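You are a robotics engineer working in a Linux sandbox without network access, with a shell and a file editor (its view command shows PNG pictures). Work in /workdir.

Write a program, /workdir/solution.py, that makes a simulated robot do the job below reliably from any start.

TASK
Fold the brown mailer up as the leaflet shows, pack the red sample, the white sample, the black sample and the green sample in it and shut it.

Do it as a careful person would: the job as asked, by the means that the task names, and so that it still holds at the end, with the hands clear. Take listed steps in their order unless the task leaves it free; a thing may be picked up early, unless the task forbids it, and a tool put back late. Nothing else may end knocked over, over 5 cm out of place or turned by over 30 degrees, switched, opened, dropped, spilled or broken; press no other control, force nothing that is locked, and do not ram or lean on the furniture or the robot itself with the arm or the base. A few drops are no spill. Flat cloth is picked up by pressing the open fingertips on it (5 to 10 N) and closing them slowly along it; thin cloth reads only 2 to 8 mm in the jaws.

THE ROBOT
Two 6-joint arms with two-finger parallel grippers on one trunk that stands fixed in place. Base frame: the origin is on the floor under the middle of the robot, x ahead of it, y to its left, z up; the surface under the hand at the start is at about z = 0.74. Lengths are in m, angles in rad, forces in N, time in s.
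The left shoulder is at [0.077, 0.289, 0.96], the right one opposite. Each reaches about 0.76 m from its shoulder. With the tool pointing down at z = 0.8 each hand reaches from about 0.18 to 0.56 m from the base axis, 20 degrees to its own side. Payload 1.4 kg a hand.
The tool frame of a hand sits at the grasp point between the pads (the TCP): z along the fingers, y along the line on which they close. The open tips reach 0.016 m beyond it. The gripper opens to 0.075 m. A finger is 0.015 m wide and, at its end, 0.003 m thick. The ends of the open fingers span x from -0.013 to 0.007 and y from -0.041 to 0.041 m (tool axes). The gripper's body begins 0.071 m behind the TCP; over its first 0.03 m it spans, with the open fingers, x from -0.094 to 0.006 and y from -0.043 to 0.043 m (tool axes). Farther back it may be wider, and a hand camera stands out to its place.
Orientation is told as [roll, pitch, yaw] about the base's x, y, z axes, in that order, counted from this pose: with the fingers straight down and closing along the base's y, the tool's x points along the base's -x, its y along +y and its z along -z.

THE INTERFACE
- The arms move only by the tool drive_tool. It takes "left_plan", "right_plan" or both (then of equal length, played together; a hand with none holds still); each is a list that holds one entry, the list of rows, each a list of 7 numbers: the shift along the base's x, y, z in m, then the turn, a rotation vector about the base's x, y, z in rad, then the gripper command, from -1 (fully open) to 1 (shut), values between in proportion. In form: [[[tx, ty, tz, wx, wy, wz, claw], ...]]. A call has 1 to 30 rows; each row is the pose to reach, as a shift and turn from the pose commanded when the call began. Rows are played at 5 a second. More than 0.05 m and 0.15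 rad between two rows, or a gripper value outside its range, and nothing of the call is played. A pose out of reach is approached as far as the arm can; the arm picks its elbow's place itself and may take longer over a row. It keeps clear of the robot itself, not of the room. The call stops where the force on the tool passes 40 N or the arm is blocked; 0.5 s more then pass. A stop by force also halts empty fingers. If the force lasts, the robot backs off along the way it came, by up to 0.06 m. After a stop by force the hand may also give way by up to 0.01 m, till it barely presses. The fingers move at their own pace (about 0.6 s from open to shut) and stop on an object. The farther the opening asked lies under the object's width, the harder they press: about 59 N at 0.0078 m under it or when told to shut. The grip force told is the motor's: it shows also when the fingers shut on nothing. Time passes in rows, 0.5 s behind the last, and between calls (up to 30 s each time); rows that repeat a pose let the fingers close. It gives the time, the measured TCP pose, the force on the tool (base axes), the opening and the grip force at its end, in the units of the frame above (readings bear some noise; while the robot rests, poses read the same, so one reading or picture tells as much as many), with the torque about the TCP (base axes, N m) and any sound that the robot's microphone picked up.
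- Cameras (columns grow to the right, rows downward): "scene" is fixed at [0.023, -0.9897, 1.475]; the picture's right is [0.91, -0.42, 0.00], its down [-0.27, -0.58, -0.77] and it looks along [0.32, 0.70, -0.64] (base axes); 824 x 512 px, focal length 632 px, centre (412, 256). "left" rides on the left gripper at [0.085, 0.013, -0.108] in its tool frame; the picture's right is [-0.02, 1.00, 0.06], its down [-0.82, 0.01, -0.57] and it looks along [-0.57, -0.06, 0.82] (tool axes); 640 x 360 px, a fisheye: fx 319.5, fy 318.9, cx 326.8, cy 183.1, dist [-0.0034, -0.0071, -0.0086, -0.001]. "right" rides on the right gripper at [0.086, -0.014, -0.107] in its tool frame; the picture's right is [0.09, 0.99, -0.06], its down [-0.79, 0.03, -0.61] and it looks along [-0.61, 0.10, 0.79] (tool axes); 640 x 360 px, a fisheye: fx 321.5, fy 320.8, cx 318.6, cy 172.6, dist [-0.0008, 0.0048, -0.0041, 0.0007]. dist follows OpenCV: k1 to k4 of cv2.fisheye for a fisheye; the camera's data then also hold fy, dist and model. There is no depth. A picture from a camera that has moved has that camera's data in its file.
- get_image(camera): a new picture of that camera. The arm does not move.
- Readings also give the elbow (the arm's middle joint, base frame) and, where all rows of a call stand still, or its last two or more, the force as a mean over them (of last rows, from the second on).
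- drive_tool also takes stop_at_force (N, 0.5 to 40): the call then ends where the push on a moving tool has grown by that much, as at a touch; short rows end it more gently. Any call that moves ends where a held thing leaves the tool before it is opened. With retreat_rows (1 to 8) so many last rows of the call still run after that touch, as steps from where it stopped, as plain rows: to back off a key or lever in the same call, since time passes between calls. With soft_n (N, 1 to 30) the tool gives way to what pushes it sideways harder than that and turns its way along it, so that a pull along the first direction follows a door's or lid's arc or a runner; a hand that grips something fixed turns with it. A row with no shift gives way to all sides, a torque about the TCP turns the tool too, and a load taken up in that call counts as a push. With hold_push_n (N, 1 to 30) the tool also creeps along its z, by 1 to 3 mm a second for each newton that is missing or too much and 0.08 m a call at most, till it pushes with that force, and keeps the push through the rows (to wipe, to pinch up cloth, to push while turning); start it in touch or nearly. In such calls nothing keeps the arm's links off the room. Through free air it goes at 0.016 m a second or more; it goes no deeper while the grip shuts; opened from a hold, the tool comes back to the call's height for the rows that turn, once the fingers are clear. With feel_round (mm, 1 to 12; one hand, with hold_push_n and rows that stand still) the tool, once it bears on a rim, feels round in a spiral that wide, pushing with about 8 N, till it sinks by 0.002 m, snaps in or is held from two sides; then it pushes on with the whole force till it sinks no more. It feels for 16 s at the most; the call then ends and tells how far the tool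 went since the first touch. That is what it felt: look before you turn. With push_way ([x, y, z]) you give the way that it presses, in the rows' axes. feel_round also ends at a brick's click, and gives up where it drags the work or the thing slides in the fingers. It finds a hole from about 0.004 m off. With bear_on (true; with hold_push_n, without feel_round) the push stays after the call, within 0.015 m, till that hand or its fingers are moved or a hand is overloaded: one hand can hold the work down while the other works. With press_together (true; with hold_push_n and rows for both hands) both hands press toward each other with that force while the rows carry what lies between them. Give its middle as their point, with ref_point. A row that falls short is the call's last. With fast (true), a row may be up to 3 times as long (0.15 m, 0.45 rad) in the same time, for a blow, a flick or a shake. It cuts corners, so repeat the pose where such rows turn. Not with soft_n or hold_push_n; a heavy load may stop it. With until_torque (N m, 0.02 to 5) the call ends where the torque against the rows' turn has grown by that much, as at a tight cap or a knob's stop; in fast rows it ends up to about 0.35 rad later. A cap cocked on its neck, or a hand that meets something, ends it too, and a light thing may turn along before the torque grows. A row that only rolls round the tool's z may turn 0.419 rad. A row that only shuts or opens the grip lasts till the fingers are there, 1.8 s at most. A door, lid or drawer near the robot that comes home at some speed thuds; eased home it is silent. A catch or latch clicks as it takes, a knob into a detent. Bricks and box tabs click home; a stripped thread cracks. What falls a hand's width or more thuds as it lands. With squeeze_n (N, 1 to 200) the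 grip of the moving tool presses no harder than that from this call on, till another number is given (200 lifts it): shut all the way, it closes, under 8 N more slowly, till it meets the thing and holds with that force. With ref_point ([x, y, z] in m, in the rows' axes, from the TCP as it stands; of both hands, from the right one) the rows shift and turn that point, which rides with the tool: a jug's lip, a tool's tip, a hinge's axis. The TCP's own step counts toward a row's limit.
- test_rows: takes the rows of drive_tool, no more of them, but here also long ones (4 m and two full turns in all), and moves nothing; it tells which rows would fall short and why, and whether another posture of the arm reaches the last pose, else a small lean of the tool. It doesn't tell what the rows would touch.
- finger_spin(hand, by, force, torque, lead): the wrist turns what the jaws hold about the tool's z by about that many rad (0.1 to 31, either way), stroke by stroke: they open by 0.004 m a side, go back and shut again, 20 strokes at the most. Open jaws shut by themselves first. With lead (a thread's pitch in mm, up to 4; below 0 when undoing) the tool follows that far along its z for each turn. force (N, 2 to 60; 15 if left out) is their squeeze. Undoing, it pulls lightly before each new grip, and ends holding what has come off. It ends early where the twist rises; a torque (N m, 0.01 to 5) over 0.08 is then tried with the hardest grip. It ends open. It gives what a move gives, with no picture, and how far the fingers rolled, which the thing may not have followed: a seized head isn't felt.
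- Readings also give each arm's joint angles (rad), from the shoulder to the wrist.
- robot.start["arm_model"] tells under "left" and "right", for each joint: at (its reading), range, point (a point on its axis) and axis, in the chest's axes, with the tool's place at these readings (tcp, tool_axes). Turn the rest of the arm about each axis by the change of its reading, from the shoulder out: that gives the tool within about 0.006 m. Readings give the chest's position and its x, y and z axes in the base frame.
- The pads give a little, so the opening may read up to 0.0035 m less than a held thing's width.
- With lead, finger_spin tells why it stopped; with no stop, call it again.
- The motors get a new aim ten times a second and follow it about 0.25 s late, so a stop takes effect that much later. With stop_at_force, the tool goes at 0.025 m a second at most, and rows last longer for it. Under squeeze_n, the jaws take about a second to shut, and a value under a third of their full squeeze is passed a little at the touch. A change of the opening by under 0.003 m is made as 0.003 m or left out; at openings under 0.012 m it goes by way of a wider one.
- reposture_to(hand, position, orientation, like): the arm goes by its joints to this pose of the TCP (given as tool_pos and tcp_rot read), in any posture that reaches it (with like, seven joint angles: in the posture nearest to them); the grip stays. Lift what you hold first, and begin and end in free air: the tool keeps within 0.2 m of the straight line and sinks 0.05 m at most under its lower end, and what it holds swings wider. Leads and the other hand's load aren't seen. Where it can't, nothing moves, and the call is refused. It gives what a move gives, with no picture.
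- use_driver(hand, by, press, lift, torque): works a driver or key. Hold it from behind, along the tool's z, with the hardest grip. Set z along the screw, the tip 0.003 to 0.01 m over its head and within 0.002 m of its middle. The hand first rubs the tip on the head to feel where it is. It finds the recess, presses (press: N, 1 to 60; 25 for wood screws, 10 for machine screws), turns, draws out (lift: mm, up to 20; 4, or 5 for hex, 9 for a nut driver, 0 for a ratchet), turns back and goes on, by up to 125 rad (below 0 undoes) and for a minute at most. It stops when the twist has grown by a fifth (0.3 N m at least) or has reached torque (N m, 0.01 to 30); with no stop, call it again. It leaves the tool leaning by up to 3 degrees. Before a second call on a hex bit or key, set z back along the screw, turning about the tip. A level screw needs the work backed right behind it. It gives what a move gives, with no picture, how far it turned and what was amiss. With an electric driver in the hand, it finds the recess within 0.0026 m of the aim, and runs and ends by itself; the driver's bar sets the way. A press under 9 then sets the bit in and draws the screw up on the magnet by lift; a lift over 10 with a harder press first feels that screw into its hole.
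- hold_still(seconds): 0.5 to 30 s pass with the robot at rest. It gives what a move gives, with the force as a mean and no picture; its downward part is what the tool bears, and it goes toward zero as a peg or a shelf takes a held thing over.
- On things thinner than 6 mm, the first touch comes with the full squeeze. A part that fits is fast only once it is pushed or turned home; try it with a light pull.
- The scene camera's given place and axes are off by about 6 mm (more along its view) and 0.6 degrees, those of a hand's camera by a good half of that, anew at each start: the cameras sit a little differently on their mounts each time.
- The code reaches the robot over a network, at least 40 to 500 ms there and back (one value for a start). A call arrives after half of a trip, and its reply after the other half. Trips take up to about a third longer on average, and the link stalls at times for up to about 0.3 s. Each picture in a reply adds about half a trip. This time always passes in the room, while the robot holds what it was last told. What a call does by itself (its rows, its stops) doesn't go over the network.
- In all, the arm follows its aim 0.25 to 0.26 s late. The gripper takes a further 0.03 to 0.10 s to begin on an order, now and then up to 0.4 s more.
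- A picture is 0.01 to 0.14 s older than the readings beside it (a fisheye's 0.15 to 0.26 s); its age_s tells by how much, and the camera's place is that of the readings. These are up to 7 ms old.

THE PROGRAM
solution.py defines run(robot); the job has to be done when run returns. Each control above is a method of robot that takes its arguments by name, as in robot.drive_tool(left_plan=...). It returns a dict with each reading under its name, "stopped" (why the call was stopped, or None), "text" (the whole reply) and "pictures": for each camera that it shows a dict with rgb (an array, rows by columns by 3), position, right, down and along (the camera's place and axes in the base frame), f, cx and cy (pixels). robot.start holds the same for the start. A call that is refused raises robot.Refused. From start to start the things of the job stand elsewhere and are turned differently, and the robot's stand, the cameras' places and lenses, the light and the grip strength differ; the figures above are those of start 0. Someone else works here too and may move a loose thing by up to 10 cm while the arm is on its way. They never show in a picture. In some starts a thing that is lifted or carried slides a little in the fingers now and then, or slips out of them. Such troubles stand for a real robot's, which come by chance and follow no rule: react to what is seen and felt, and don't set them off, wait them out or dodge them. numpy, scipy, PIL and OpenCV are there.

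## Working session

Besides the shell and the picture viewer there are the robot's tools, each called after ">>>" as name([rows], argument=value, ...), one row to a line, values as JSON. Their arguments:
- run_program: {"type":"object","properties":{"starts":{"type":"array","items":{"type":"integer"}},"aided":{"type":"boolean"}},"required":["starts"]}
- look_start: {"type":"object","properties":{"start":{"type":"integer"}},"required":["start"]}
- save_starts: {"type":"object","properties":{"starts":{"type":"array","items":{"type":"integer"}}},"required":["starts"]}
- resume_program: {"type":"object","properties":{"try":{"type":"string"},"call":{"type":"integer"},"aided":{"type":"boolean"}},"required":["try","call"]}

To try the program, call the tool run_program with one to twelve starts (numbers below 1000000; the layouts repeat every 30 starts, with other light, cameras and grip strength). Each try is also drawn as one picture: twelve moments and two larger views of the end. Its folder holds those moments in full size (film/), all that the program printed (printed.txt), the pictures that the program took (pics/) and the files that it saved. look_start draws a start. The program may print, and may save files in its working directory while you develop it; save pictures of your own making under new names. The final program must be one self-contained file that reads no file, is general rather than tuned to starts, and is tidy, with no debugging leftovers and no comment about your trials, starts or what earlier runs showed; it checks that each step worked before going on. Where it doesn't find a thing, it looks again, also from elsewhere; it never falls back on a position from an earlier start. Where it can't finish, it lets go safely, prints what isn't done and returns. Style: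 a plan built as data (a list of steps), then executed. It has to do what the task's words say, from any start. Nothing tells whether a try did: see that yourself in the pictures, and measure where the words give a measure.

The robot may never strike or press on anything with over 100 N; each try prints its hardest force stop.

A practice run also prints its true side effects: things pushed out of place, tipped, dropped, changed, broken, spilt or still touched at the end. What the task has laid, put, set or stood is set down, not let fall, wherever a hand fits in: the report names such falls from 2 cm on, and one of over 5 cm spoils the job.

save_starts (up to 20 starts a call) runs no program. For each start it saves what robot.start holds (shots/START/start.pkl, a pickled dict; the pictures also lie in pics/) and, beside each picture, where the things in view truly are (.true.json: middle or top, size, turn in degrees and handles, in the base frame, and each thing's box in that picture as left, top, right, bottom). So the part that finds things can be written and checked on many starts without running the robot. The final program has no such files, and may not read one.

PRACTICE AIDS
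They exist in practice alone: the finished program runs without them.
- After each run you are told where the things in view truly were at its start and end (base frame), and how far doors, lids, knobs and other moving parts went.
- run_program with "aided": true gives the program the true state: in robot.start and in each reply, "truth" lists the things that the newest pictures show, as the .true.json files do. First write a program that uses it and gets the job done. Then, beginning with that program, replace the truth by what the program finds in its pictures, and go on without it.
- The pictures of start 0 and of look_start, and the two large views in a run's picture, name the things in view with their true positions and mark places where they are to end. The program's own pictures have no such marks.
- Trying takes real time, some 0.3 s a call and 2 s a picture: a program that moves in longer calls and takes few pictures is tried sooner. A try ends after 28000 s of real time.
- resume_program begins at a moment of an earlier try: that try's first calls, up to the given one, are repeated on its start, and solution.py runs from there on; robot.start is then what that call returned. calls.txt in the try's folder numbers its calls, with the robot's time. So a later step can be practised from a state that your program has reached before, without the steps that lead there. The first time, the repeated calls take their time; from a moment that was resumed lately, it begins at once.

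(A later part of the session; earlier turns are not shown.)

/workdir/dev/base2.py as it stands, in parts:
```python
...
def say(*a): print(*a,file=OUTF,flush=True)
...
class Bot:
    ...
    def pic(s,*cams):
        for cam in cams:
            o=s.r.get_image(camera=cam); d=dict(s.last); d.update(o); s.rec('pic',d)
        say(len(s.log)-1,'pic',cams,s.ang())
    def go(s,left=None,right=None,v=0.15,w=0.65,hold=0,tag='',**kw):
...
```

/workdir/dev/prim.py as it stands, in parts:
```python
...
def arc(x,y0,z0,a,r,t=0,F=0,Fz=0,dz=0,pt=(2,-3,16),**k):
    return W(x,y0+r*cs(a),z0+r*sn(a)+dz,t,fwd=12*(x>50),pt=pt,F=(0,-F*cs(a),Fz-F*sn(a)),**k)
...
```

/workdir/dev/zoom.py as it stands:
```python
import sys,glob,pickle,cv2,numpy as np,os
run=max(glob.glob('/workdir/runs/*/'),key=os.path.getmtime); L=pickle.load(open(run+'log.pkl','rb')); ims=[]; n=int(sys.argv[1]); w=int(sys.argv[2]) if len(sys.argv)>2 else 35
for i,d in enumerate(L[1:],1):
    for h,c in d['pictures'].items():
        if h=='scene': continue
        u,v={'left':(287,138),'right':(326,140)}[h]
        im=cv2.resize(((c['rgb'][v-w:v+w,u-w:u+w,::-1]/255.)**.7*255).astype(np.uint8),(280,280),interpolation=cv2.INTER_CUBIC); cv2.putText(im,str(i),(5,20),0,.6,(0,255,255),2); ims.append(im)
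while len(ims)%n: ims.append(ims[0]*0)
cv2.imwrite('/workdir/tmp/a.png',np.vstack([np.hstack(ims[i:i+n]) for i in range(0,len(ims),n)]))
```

>>> run_program(starts=[8], aided=true)

```text
start 8: the program ran to its end; ended at 91 s after 27 calls; force stops 0; side effects: none; picture: runs/018_start8/film.png
truly, at the start (base frame, m): brown mailer middle [0.391, -0.007, 0.748], turned -92.0 degrees; red sample middle [0.28, 0.346, 0.756], turned 0.0 degrees; brown mailer inside top [0.395, -0.007, 0.75], turned -92.0 degrees; white sample middle [0.41, -0.377, 0.756], turned -148.0 degrees; black sample middle [0.283, -0.264, 0.756], turned 177.0 degrees; green sample middle [0.507, 0.285, 0.756], turned -67.0 degrees; brown mailer left front ear middle [0.302, 0.125, 0.748], turned to -0.0 degrees (shut 90.0, open 0.0); brown mailer right front ear middle [0.293, -0.132, 0.748], turned to -0.0 degrees (shut 90.0, open 0.0); brown mailer right outer wall middle [0.387, -0.142, 0.748], turned to 0.0 degrees (shut 90.0, open 0.0); brown mailer right wall top middle [0.386, -0.176, 0.748], turned to 0.0 degrees (shut 90.0, open 0.0); brown mailer left outer wall middle [0.396, 0.128, 0.748], turned to 0.0 degrees (shut 90.0, open 0.0); brown mailer left wall top middle [0.397, 0.163, 0.748], turned to 0.0 degrees (shut 90.0, open 0.0); brown mailer right inner wall middle [0.385, -0.211, 0.748], turned to 0.0 degrees (shut 90.0, open 0.0); brown mailer left inner wall middle [0.398, 0.197, 0.748], turned to 0.0 degrees (shut 90.0, open 0.0); brown mailer front wall middle [0.296, -0.003, 0.748], turned to 0.0 degrees (shut 90.0, open 0.0); brown mailer right back ear middle [0.481, -0.138, 0.748], turned to 0.0 degrees (shut 90.0, open 0.0)
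truly, at the end (base frame, m): brown mailer middle [0.392, -0.006, 0.748], turned -92.0 degrees; red sample middle [0.28, 0.346, 0.756], turned 0.0 degrees; brown mailer inside top [0.396, -0.006, 0.75], turned -92.0 degrees; white sample middle [0.41, -0.377, 0.756], turned -148.0 degrees; black sample middle [0.283, -0.264, 0.756], turned 177.0 degrees; green sample middle [0.507, 0.285, 0.756], turned -67.0 degrees; brown mailer left front ear middle [0.301, 0.098, 0.777], turned to 88.4 degrees (shut 90.0, open 0.0); brown mailer left outer wall middle [0.397, 0.129, 0.748], turned to 0.1 degrees (shut 90.0, open 0.0); brown mailer left wall top middle [0.398, 0.164, 0.748], turned to -0.0 degrees (shut 90.0, open 0.0); brown mailer left back ear middle [0.49, 0.092, 0.777], turned to 88.3 degrees (shut 90.0, open 0.0); brown mailer left inner wall middle [0.399, 0.198, 0.748], turned to -0.0 degrees (shut 90.0, open 0.0); brown mailer front wall middle [0.297, -0.003, 0.748], turned to 0.0 degrees (shut 90.0, open 0.0); brown mailer back wall middle [0.488, -0.009, 0.748], turned to -0.0 degrees (shut 90.0, open 0.0); brown mailer right inner wall middle [0.385, -0.21, 0.748], turned to -0.5 degrees (shut 90.0, open 0.0); brown mailer right wall top middle [0.386, -0.175, 0.748], turned to 0.3 degrees (shut 90.0, open 0.0); brown mailer right front ear middle [0.294, -0.103, 0.777], turned to 88.3 degrees (shut 90.0, open 0.0)
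truly, parts that move: brown mailer left front ear turns from 90 (shut) to 0 (open) degrees: -0 at the start, -0 to 88.5 on the way, 88.4 at the end; brown mailer right front ear turns from 90 (shut) to 0 (open) degrees: -0 at the start, -0 to 88.4 on the way, 88.3 at the end; brown mailer right outer wall turns from 90 (shut) to 0 (open) degrees: 0 at the start, 0 to 0.8 on the way, 0.1 at the end; brown mailer right wall top turns from 90 (shut) to 0 (open) degrees: 0 at the start, -0.1 to 0.3 on the way, 0.3 at the end; brown mailer left outer wall turns from 90 (shut) to 0 (open) degrees: 0 at the start, 0 to 0.1 on the way, 0.1 at the end; brown mailer left wall top turns from 90 (shut) to 0 (open) degrees: 0 at the start, 0 to 0 on the way, -0 at the end; brown mailer right inner wall turns from 90 (shut) to 0 (open) degrees: 0 at the start, -1 to 0 on the way, -0.5 at the end; brown mailer left inner wall turns from 90 (shut) to 0 (open) degrees: 0 at the start, 0 to 0 on the way, -0 at the end
```

```bash
cd /workdir && dev/o
```

```text
runs/018_start8/ 06:05
2 t4 pin r(-2 4 -6|0) @[0.391, -0.007, 0.748] -92.0 0
3 t10 pry l(-0 1 -0|0) LFE15
4 t16 ear l(-0 2 -1|0) LFE88
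5 t22 pry l(2 2 1|0) LBE15 @[0.392, -0.007, 0.748] -92.0 0
6 t28 ear l(-0 1 -2|0) LBE88
9 t34 pin l(-1 3 -3|0) @[0.391, -0.007, 0.748] -92.0 0
10 t40 pry r(0 1 -0|0) RFE16
11 t46 ear r(0 1 -1|0) RFE88
12 t52 pry r(1 1 1|0) RBE13 @[0.392, -0.006, 0.748] -92.0 0
13 t57 ear r(-0 2 -3|0) RBE89
15 t62 pin l(-2 4 -3|0) 
17 t70 pry r(1 2 2|24) RI-1 RO1
18 t73 grip r(2 2 1|0) RI0 RO0
20 t81 curl r(1 -1 1|0) RBE88
21 pic ('scene',) 
22 t85 raise r(-1 -1 -1|0) 
23 t87 open r(-1 2 -2|30) 
24 t88 off r(-1 -1 2|30) 
27 pic ('right', 'scene') 
27 90.8 s get_image
```

View /workdir/tmp/a.png

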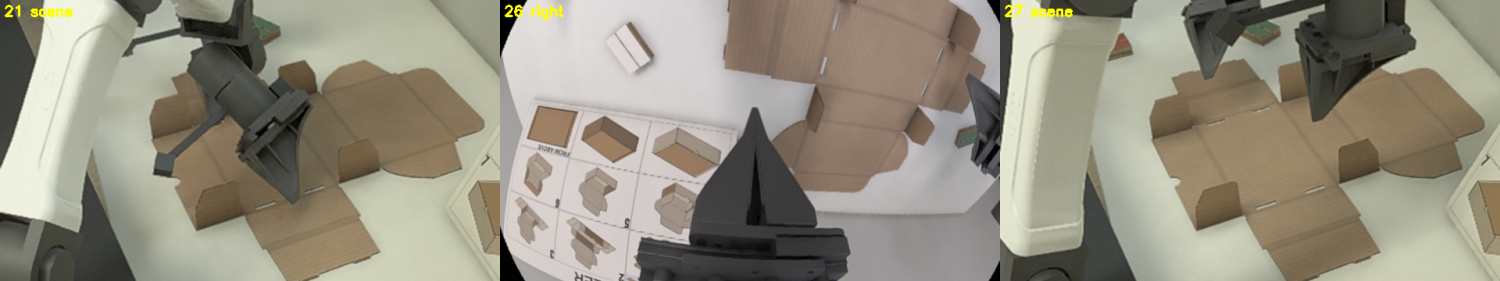

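```bash
cd /workdir && cat > dev/e5.py <<'E'
def main(b):
    h='right'; r=66; F=6; b.c=np.array([.392,-.006,.748])
    A=lambda *a,**k: arc(-10,168,-1.5,*a,**k)
    B=lambda a:A(a,r,5-.5*a,F,dz=9*min(1,a/30))
    b.go(right=[A(0,r+7,5,dz=30),A(0,r+7,5,dz=6),A(0,r+6,5,Fz=-2),A(0,r+6,5,Fz=-2),A(0,r,5,F,-2.5),A(0,r,5,F,-2.5),A(0,r,5,F,-1),A(2,r,5,F),B(7),B(22)],tag='22'); b.pic(h)
    for a in (37,52,68,80): b.go(right=B(a),tag=str(a)); b.pic(h)
    b.go(right=[A(80,r+15,-35,dz=9),A(40,r+20,0)],tag='off')
E
dev/mk dev/prim.py dev/e5.py
```

```text
11 t10 off r(0 1 0|0) 
```

>>> resume_program(try="018_start8", call=15, aided=true)

```text
start 8: the program ran to its end; ended at 72 s after 11 calls; force stops 0; side effects: sample box is still touched; picture: runs/019_start8/film.png
truly, at the start (base frame, m): brown mailer middle [0.391, -0.007, 0.748], turned -92.0 degrees; red sample middle [0.28, 0.346, 0.756], turned 0.0 degrees; brown mailer inside top [0.395, -0.007, 0.75], turned -92.0 degrees; white sample middle [0.41, -0.377, 0.756], turned -148.0 degrees; black sample middle [0.283, -0.264, 0.756], turned 177.0 degrees; green sample middle [0.507, 0.285, 0.756], turned -67.0 degrees; brown mailer left front ear middle [0.302, 0.125, 0.748], turned to -0.0 degrees (shut 90.0, open 0.0); brown mailer right front ear middle [0.293, -0.132, 0.748], turned to -0.0 degrees (shut 90.0, open 0.0); brown mailer right outer wall middle [0.387, -0.142, 0.748], turned to 0.0 degrees (shut 90.0, open 0.0); brown mailer right wall top middle [0.386, -0.176, 0.748], turned to 0.0 degrees (shut 90.0, open 0.0); brown mailer left outer wall middle [0.396, 0.128, 0.748], turned to 0.0 degrees (shut 90.0, open 0.0); brown mailer left wall top middle [0.397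, 0.163, 0.748], turned to 0.0 degrees (shut 90.0, open 0.0); brown mailer right inner wall middle [0.385, -0.211, 0.748], turned to 0.0 degrees (shut 90.0, open 0.0); brown mailer left inner wall middle [0.398, 0.197, 0.748], turned to 0.0 degrees (shut 90.0, open 0.0); brown mailer front wall middle [0.296, -0.003, 0.748], turned to 0.0 degrees (shut 90.0, open 0.0); brown mailer right back ear middle [0.481, -0.138, 0.748], turned to 0.0 degrees (shut 90.0, open 0.0)
truly, at the end (base frame, m): brown mailer middle [0.392, -0.006, 0.748], turned -92.0 degrees; red sample middle [0.28, 0.346, 0.756], turned 0.0 degrees; brown mailer inside top [0.396, -0.006, 0.75], turned -92.0 degrees; white sample middle [0.41, -0.377, 0.756], turned -148.0 degrees; black sample middle [0.283, -0.264, 0.756], turned 177.0 degrees; green sample middle [0.507, 0.285, 0.756], turned -67.0 degrees; brown mailer left outer wall middle [0.396, 0.129, 0.748], turned to 0.1 degrees (shut 90.0, open 0.0); brown mailer left front ear middle [0.301, 0.098, 0.777], turned to 88.4 degrees (shut 90.0, open 0.0); brown mailer right inner wall middle [0.385, -0.21, 0.749], turned to -1.2 degrees (shut 90.0, open 0.0); brown mailer left wall top middle [0.398, 0.164, 0.748], turned to -0.0 degrees (shut 90.0, open 0.0); brown mailer right wall top middle [0.386, -0.175, 0.749], turned to 0.9 degrees (shut 90.0, open 0.0); brown mailer left inner wall middle [0.399, 0.198, 0.748], turned to -0.0 degrees (shut 90.0, open 0.0); brown mailer front wall middle [0.297, -0.002, 0.748], turned to 0.0 degrees (shut 90.0, open 0.0); brown mailer right outer wall middle [0.387, -0.14, 0.749], turned to 0.6 degrees (shut 90.0, open 0.0); brown mailer left back ear middle [0.489, 0.092, 0.777], turned to 88.4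 degrees (shut 90.0, open 0.0); brown mailer back wall middle [0.488, -0.009, 0.748], turned to 0.0 degrees (shut 90.0, open 0.0)
truly, parts that move: brown mailer left front ear turns from 90 (shut) to 0 (open) degrees: -0 at the start, -0 to 88.5 on the way, 88.4 at the end; brown mailer right front ear turns from 90 (shut) to 0 (open) degrees: -0 at the start, -0 to 88.4 on the way, 88.3 at the end; brown mailer right outer wall turns from 90 (shut) to 0 (open) degrees: 0 at the start, 0 to 9.5 on the way, 0.6 at the end; brown mailer right wall top turns from 90 (shut) to 0 (open) degrees: 0 at the start, 0 to 13.6 on the way, 0.9 at the end; brown mailer left outer wall turns from 90 (shut) to 0 (open) degrees: 0 at the start, 0 to 0.1 on the way, 0.1 at the end; brown mailer left wall top turns from 90 (shut) to 0 (open) degrees: 0 at the start, 0 to 0 on the way, -0 at the end; brown mailer right inner wall turns from 90 (shut) to 0 (open) degrees: 0 at the start, -1.2 to 12.9 on the way, -1.2 at the end; brown mailer left inner wall turns from 90 (shut) to 0 (open) degrees: 0 at the start, 0 to 0 on the way, -0 at the end
```

```bash
cd /workdir && dev/o | grep -v "pic.*) $"; python dev/zoom.py 5
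```

```text
runs/019_start8/ 06:09
1 t66 22 r(-2 -4 -1|0) LBE88 LFE88 RFE88 RI8 RO6 RT8 @[0.392, -0.006, 0.748] -92.0 0
3 t67 37 r(-2 -3 -1|0) RI13 RO10 RT14
5 t68 52 r(5 -18 -7|0) RI-1 RO1 RT1
7 t69 68 r(4 -20 -14|0) RBE88
9 t70 80 r(4 -16 -17|0) 
11 t72 off r(-1 1 2|0) 
26 71.9 s drive_tool
```

View /workdir/tmp/a.png

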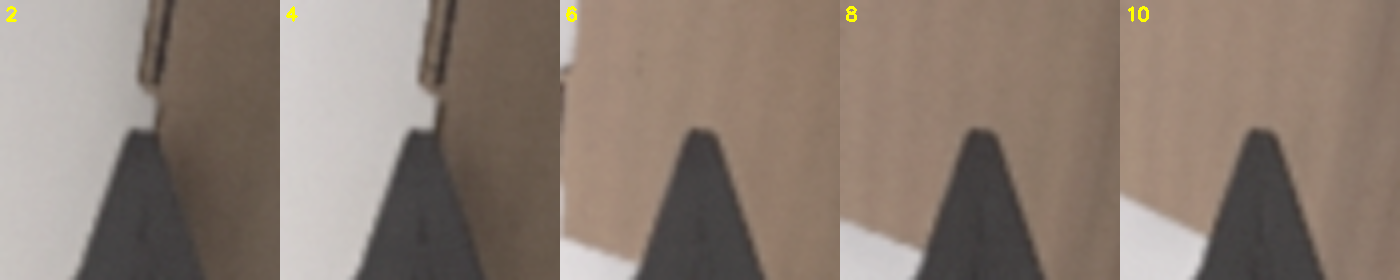

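```bash
cd /workdir && cat > dev/e5.py <<'E'
def main(b):
    h='right'; r=66; b.c=np.array([.392,-.006,.748])
    for g,t0,k in ((0,5,.5),(0,0,.8),(75,3,.5),(75,3,1)):
        pt=(2,-3,16) if g==0 else (2,37.5,16)
        A=lambda *a,**k: arc(-10,168,-1.5,*a,pt=pt,g=g,**k); F=6
        B=lambda a,F=6:A(a,r,t0-k*a,F,dz=8*min(1,a/30))
        say('---',g,t0,k)
        b.go(right=[A(0,r+7,t0,dz=30),A(0,r+7,t0,dz=6),A(0,r+6,t0,Fz=-2),A(0,r+6,t0,Fz=-2),A(0,r,t0,F,-2.5),A(0,r,t0,F,-2.5),A(0,r,t0,F,-1),A(2,r,t0,F),B(7),B(20),B(32)],tag='32')
        for F in (5,4,3,2.5,2,1.5,1,.5):
            if b.seen.get('RI',0)<5: break
            b.go(right=B(32,F),tag=str(F))
E
dev/mk dev/prim.py dev/e5.py
```

```text
4 t15 32 r(-0 -1 -0|75) 
```

>>> resume_program(try="018_start8", call=15, aided=true)

```text
start 8: the program ran to its end; ended at 91 s after 22 calls; force stops 0; side effects: sample box is still touched; sample box right back ear is still touched; picture: runs/020_start8/film.png
truly, at the start (base frame, m): brown mailer middle [0.391, -0.007, 0.748], turned -92.0 degrees; red sample middle [0.28, 0.346, 0.756], turned 0.0 degrees; brown mailer inside top [0.395, -0.007, 0.75], turned -92.0 degrees; white sample middle [0.41, -0.377, 0.756], turned -148.0 degrees; black sample middle [0.283, -0.264, 0.756], turned 177.0 degrees; green sample middle [0.507, 0.285, 0.756], turned -67.0 degrees; brown mailer left front ear middle [0.302, 0.125, 0.748], turned to -0.0 degrees (shut 90.0, open 0.0); brown mailer right front ear middle [0.293, -0.132, 0.748], turned to -0.0 degrees (shut 90.0, open 0.0); brown mailer right outer wall middle [0.387, -0.142, 0.748], turned to 0.0 degrees (shut 90.0, open 0.0); brown mailer right wall top middle [0.386,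 -0.176, 0.748], turned to 0.0 degrees (shut 90.0, open 0.0); brown mailer left outer wall middle [0.396, 0.128, 0.748], turned to 0.0 degrees (shut 90.0, open 0.0); brown mailer left wall top middle [0.397, 0.163, 0.748], turned to 0.0 degrees (shut 90.0, open 0.0); brown mailer right inner wall middle [0.385, -0.211, 0.748], turned to 0.0 degrees (shut 90.0, open 0.0); brown mailer left inner wall middle [0.398, 0.197, 0.748], turned to 0.0 degrees (shut 90.0, open 0.0); brown mailer front wall middle [0.296, -0.003, 0.748], turned to 0.0 degrees (shut 90.0, open 0.0); brown mailer right back ear middle [0.481, -0.138, 0.748], turned to 0.0 degrees (shut 90.0, open 0.0)
truly, at the end (base frame, m): brown mailer middle [0.392, -0.005, 0.748], turned -92.0 degrees; brown mailer inside top [0.396, -0.006, 0.75], turned -92.0 degrees; white sample middle [0.41, -0.377, 0.756], turned -148.0 degrees; black sample middle [0.283, -0.264, 0.756], turned 177.0 degrees; green sample middle [0.507, 0.285, 0.756], turned -67.0 degrees; brown mailer right wall top middle [0.387, -0.175, 0.749], turned to 3.3 degrees (shut 90.0, open 0.0); brown mailer right inner wall middle [0.385, -0.209, 0.75], turned to -1.1 degrees (shut 90.0, open 0.0); brown mailer left outer wall middle [0.396, 0.13, 0.748], turned to 0.1 degrees (shut 90.0, open 0.0); brown mailer left front ear middle [0.301, 0.098, 0.777], turned to 88.4 degrees (shut 90.0, open 0.0); brown mailer right outer wall middle [0.388, -0.14, 0.748], turned to -0.0 degrees (shut 90.0, open 0.0); brown mailer left wall top middle [0.398, 0.164, 0.748], turned to 0.0 degrees (shut 90.0, open 0.0); brown mailer left inner wall middle [0.399, 0.199, 0.748], turned to -0.0 degrees (shut 90.0, open 0.0); brown mailer front wall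 middle [0.297, -0.002, 0.748], turned to 0.0 degrees (shut 90.0, open 0.0); brown mailer right front ear middle [0.295, -0.103, 0.777], turned to 88.3 degrees (shut 90.0, open 0.0); brown mailer left back ear middle [0.49, 0.092, 0.777], turned to 88.3 degrees (shut 90.0, open 0.0); brown mailer right back ear middle [0.483, -0.107, 0.777], turned to 92.5 degrees (shut 90.0, open 0.0)
truly, parts that move: brown mailer left front ear turns from 90 (shut) to 0 (open) degrees: -0 at the start, -0 to 88.4 on the way, 88.4 at the end; brown mailer right front ear turns from 90 (shut) to 0 (open) degrees: -0 at the start, -0 to 88.4 on the way, 88.3 at the end; brown mailer right outer wall turns from 90 (shut) to 0 (open) degrees: 0 at the start, 0 to 10.4 on the way, -0 at the end; brown mailer right wall top turns from 90 (shut) to 0 (open) degrees: 0 at the start, -0.4 to 17.9 on the way, 3.3 at the end; brown mailer left outer wall turns from 90 (shut) to 0 (open) degrees: 0 at the start, 0 to 0.1 on the way, 0.1 at the end; brown mailer left wall top turns from 90 (shut) to 0 (open) degrees: 0 at the start, 0 to 0 on the way, 0 at the end; brown mailer right inner wall turns from 90 (shut) to 0 (open) degrees: 0 at the start, -1.1 to 14.3 on the way, -1.1 at the end; brown mailer left inner wall turns from 90 (shut) to 0 (open) degrees: 0 at the start, 0 to 0 on the way, -0 at the end
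```

```bash
cd /workdir && cat $(ls -dt runs/*/ | head -1)out.txt | sed 's/^[0-9]* t[0-9]* //' | tr '\n' ';' | sed 's/;---/\n/g'
```

```text
--- 0 5 0.5;32 r(-3 -2 -3|0) LBE88 LFE88 RBE88 RFE88 RI10 RO8 RT11 @[0.392, -0.006, 0.748] -92.0 0;5 r(-3 -2 -2|0) RO9;4 r(-1 -10 -1|0) RI0 RO0 RT0
 0 0 0.8;32 r(-3 -4 -1|0) RI13 RO7 RT13;5 r(-4 -4 -1|0) ;4 r(-3 -3 -0|0) RI12 RO8;3 r(-4 -2 1|0) RI11 RO10 RT11;2.5 r(-3 -2 1|0) ;2 r(-3 -2 2|0) RI0 RO0 RT0
 75 3 0.5;32 r(-2 -3 -0|75) RI11 RO8 RT12 @[0.392, -0.005, 0.748] -92.0 0;5 r(-2 -2 0|75) ;4 r(-2 -2 1|75) ;3 r(-2 -1 0|75) RI10 RO9 RT11;2.5 r(-2 -1 1|75) RO10 RT10;2 r(-2 -0 1|75) ;1.5 r(-1 -1 2|74) RI0 RO0 RT0
 75 3 1;32 r(-2 -5 -0|75) RBE92 RI14 RO4 RT17;5 r(-2 -5 0|75) ;4 r(-2 -4 1|75) RO5;3 r(-3 -3 1|75) RO4 RT18;2.5 r(-3 -2 1|75) RI13 RO5;2 r(-2 -3 1|74) RI-1 RO0 RT3;
```

```bash
cd /workdir && ls dev tmp runs && cat dev/kin.py dev/base2.py
```

```text
dev:
base0.py
base1.py
base2.py
draw.py
dry.py
e1.py
e2.py
e3.py
e4.py
e5.py
e6.py
flat.py
kin.py
mk
model.py
mont.py
o
prim.py
shape.py
util.py
zoom.py

runs:
003_start8
004_start8
005_start8
006_start8
007_start8
008_start8
009_start8
010_start8
011_start8
012_start8
013_start38
013_start68
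013_start8
014_start8
015_start8
016_start8
017_start8
018_start8
019_start8
020_start8

tmp:
a.png
b.png
cal.pkl
cal.py
cal2.py
cal3.py
cal38.pkl
cal4.py
cal68.pkl
cal8.pkl
fr.py
geo.py
grip.py
kp.py
log.pkl
mean.png
out.txt
rect.py
sc.py
sc2.py
tips.py
tips2.py
tips3.py
import numpy as np
from scipy.spatial.transform import Rotation as Rot
SIDE={'left':1,'right':-1}
L1,L2,A2,L3,L4,OFFX=0.264,0.2522,0.2402,0.074,0.1667,0.044
LIM=np.array([[-2.5,2.5],[-1.536,2.059],[0.035,3.054],[-1.536,1.536],[-1.536,1.536],[-2.059,2.059]])
def Rx(a): c,s=np.cos(a),np.sin(a); return np.array([[1,0,0],[0,c,-s],[0,s,c]])
def Ry(a): c,s=np.cos(a),np.sin(a); return np.array([[c,0,s],[0,1,0],[-s,0,c]])
def Rz(a): c,s=np.cos(a),np.sin(a); return np.array([[c,-s,0],[s,c,0],[0,0,1]])
def fk(h,q,full=False):
    b=np.array([0.06,0.3*SIDE[h],0.96]); A=Rz(q[0]); y=A[:,1]
    s=b+A[:,0]*0.02; e=s+A@Ry(q[1])[:,2]*L1; w=e+A@Ry(q[1]+q[2]-A2)[:,2]*L2
    B=A@Ry(q[1]+q[2]+q[3]); c=w+B[:,2]*L3; R=B@Rx(q[4])@Rz(q[5]); p=c+R@np.array([OFFX,0,L4])
    if full: return p,R,np.array([b,s,e,w,c,c]),np.array([[0,0,1.],y,y,y,B[:,0],R[:,2]])
    return p,R
def jac(h,q):
    p,R,P,Ax=fk(h,q,True); return np.vstack([np.cross(Ax,p-P).T,Ax.T])
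def ik(h,p,R):
    c=np.asarray(p)-R@np.array([OFFX,0,L4])-np.array([0.06,0.3*SIDE[h],0.96])
    q0=np.arctan2(c[1],c[0]); M=Rz(-q0)@R; z=M[:,2]
    q4=-np.arcsin(np.clip(z[1],-1,1)); phi=np.arctan2(z[0],z[2])%(2*np.pi); q5=np.arctan2(M[1,0],M[1,1])
    r=np.hypot(c[0],c[1])-0.02-L3*np.sin(phi); zz=c[2]-L3*np.cos(phi); d=np.hypot(r,zz)
    g=np.arccos(np.clip((d*d-L1*L1-L2*L2)/(2*L1*L2),-1,1))
    q1=np.arctan2(r,zz)-np.arctan2(L2*np.sin(g),L1+L2*np.cos(g))
    q=np.array([q0,q1,g+A2,phi-q1-g-A2,q4,q5])
    return q,min((q-LIM[:,0]).min(),(LIM[:,1]-q).min(),(L1+L2-d)*8)
import pickle, time, cv2
R0=np.diag([-1.,1.,-1.]); KP=np.array([80,80,80,10,10,10.]); LAG=np.radians([.27,.27,.27,.3,.25,.3])
np.set_printoptions(precision=1,suppress=True,linewidth=200)
def rv(v): return Rot.from_rotvec(np.asarray(v,float)).as_matrix()
def logR(R): return Rot.from_matrix(R).as_rotvec()
rad=np.radians
def cs(a): return np.cos(rad(a))
def sn(a): return np.sin(rad(a))
def claw(w): return float(np.clip(1-2*w/0.075,-1,1))
OUTF=open('out.txt','w')
def say(*a): print(*a,file=OUTF,flush=True)
QM=np.array([0,.7,1.5,.7,0,0])
CAL={'left':(rad([.17,.12,.37,-2.41,.59,1.16]),rad([-.15,.38,-.17,-.66,-.03,-.1]),np.array([-10.69,.13,-1.18])/1000,rv(rad([.21,-.64,0]))),
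     'right':(rad([.2,.3,.19,.94,.57,-3.3]),rad([-.05,.27,-.1,-.4,-.34,-.18]),np.array([4.11,2.18,-3.21])/1000,rv(rad([-.05,-.75,0])))}
def tfk(h,q):
    dq,gn,t,B=CAL[h]; b0=np.array([.06,.3*SIDE[h],.96]); p,R=fk(h,q+dq+gn*(q-QM)); return b0+B@(p-b0)+t,B@R
def tik(h,p,R):
    dq,gn,t,B=CAL[h]; b0=np.array([.06,.3*SIDE[h],.96]); q,m=ik(h,b0+B.T@(p-t-b0),B.T@R); return q-dq-gn*(q-QM),m
SHORT={'front wall':'F','back wall':'B','lid':'LID','tuck flap':'TK','left lid wing':'LW','right lid wing':'RW'}
for s_ in ('left','right'):
    for a_,b_ in (('front ear','FE'),('back ear','BE'),('outer wall','O'),('wall top','T'),('inner wall','I')): SHORT[s_+' '+a_]=s_[0].upper()+b_
def W(x,y,z,inward=0,fwd=0,spin=0,g=0,pt=(2,0,16),F=(0,0,0),R=None):
    "waypoint in the mailer frame, written for the left hand (mirrored for the right)"
    if R is None: R=Ry(-rad(fwd))@Rx(-rad(inward))@Rz(rad(spin))@R0
    return ((np.array([x,y,z])-R@pt)/1000,R,g/1000,np.array(F,float))
class Bot:
    def __init__(s,robot):
        s.r=robot; s.last=robot.start; s.log=[]; s.cmd={}; s.want={}; s.play={}; s.seen={}
        for h in SIDE: s.sync(h)
        s.rec('start',robot.start); s.c=np.array([.391,-.007,.748]); s.M=Rz(rad(-2)); s.frame()
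    def sync(s,h):
        g=s.cmd[h][2] if h in s.cmd else s.last[h+'_opening']*(s.last[h+'_grip_force']<5)
        s.cmd[h]=[*s.read(h),g]; s.want[h]=[*s.true(h),g,np.zeros(3)]; s.play[h]=(ik(h,*s.read(h))[0],np.zeros(6))
    def frame(s):
        T={t['name']:t for t in s.log[-1].get('truth',[])}
        if 'brown mailer' in T and T['brown mailer']['size'][2]<.01:
            m=T['brown mailer']; s.c=np.array([*m['centre'][:2],s.c[2]]); s.M=Rz(np.radians(m['yaw']+90))
    def world(s,h,w):
        m=np.diag([1,SIDE[h],1.]); return [s.c+s.M@m@w[0],s.M@m@w[1]@m,w[2],s.M@m@w[3]]
    def read(s,h): return np.array(s.last[h+'_tool_pos']),Rot.from_euler('xyz',s.last[h+'_tcp_rot']).as_matrix()@R0
    def true(s,h): return tfk(h,ik(h,*s.read(h))[0])
    def tocmd(s,h,p,R,F):
        q,m=tik(h,p,R); q0,lead=s.play[h]; lead=np.clip(lead+(q-q0)/rad(.5),-1,1); s.play[h]=(q,lead)
        p2,R2=fk(h,q+lead*LAG+jac(h,q).T@np.r_[F,np.cross(R[:,2]*.016,F)]/KP); m2=ik(h,p2,R2)[1]
        if min(m,m2)<0: say('LIMIT',h,p*1000,np.degrees(q),'%.2f %.2f'%(m,m2))
        return p2,R2
    def rec(s,tag,o):
        d=dict(o); d['tag']=tag; d['cmd']={h:[np.copy(x) for x in v] for h,v in s.cmd.items()}; d['want']=dict(s.want); d['wall']=time.time(); s.log.append(d)
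    def snap(s,show=0,**A):
        if type(s.r).__name__=='Fake': s.r.snap(s,A,show)
    def save(s): pickle.dump(s.log,open('log.pkl','wb'))
    def pic(s,*cams):
        for cam in cams:
            o=s.r.get_image(camera=cam); d=dict(s.last); d.update(o); s.rec('pic',d)
        say(len(s.log)-1,'pic',cams,s.ang())
    def go(s,left=None,right=None,v=0.15,w=0.65,hold=0,tag='',**kw):
        P={h:[s.world(h,y) for y in (x if isinstance(x,list) else [x])] for h,x in (('left',left),('right',right)) if x is not None}
        n=max(len(x) for x in P.values()); cur={h:s.want[h] for h in P}; rows={h:[] for h in P}
        for i in range(n):
            nxt={h:P[h][min(i,len(P[h])-1)] for h in P}
            m=max(1,*[int(np.ceil(max(np.linalg.norm(nxt[h][3]-cur[h][3])/6,abs(nxt[h][2]-cur[h][2])/.025,np.linalg.norm(nxt[h][0]-cur[h][0])/(v/5),np.linalg.norm(logR(nxt[h][1]@cur[h][1].T))/(w/5))-1e-6)) for h in P])
            for h in P:
                a,b=cur[h],nxt[h]; d=logR(b[1]@a[1].T)
                rows[h]+=[[a[0]+(b[0]-a[0])*k/m,rv(d*k/m)@a[1],a[2]+(b[2]-a[2])*k/m,a[3]+(b[3]-a[3])*k/m] for k in range(1,m+1)]
            cur=nxt
        for h in P: rows[h]+=[rows[h][-1]]*hold
        C={h:[[*s.tocmd(h,p,R,F),g] for p,R,g,F in rows[h]] for h in P}; D={h:[] for h in P}
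        for i in range(len(rows[h])):
            A={h:C[h][i-1] if i else s.cmd[h] for h in P}
            m=max(int(max(np.linalg.norm(C[h][i][0]-A[h][0])/.049,np.linalg.norm(logR(C[h][i][1]@A[h][1].T))/.148))+1 for h in P)
            for h in P: a,b=A[h],C[h][i]; D[h]+=[[a[0]+(b[0]-a[0])*k/m,rv(logR(b[1]@a[1].T)*k/m)@a[1],b[2]] for k in range(1,m+1)]
        for h in P: s.want[h]=rows[h][-1]
        for i in range(0,len(D[h]),30):
            plans={h+'_plan':[[[*map(float,p-s.cmd[h][0]),*map(float,logR(R@s.cmd[h][1].T)),claw(g)] for p,R,g in D[h][i:i+30]]] for h in P}
            o=s.r.drive_tool(**plans,**kw); s.last=o
            for h in P: s.cmd[h]=D[h][i:i+30][-1]
            s.rec('go '+tag,o)
            notes=[l for l in o['text'].split('\n') if l and not l.startswith(('left_','right_','chest','time')) and 'joints allow' not in l]
            if notes: say('   NOTE',notes)
            if o['stopped'] or 'out of reach' in o['text']:
                say('   STOPPED',tag,o['stopped'])
                for h in P: s.sync(h)
                break
        if tag: say(len(s.log)-1,'t%.0f'%o['time_s'],tag,*[s.show(h) for h in P],s.ang())
        return o
    def ang(s):
        T={t['name']:t for t in s.log[-1].get('truth',[])}; m=T.get('brown mailer',{})
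        A={SHORT[k[13:]]:round(t['now']) for k,t in sorted(T.items()) if 'now' in t and k[13:] in SHORT}
        if m: A['@']='%s %s %s'%(m.get('centre'),m.get('yaw'),m.get('tilt'))
        out=' '.join('%s%s'%kv for kv in A.items() if s.seen.get(kv[0],0)!=kv[1]); s.seen.update(A); return out
    def show(s,h):
        pt,Rt=s.true(h); w=s.want[h]; e=s.M.T@(pt+Rt[:,2]*.016-w[0]-w[1][:,2]*.016)*1000*[1,SIDE[h],1]
        return '%s(%.0f %.0f %.0f|%.0f)'%(h[0],*e,s.last[h+'_opening']*1000)
def run(robot):
    b=Bot(robot)
    try: main(b)
    finally: b.save()
```

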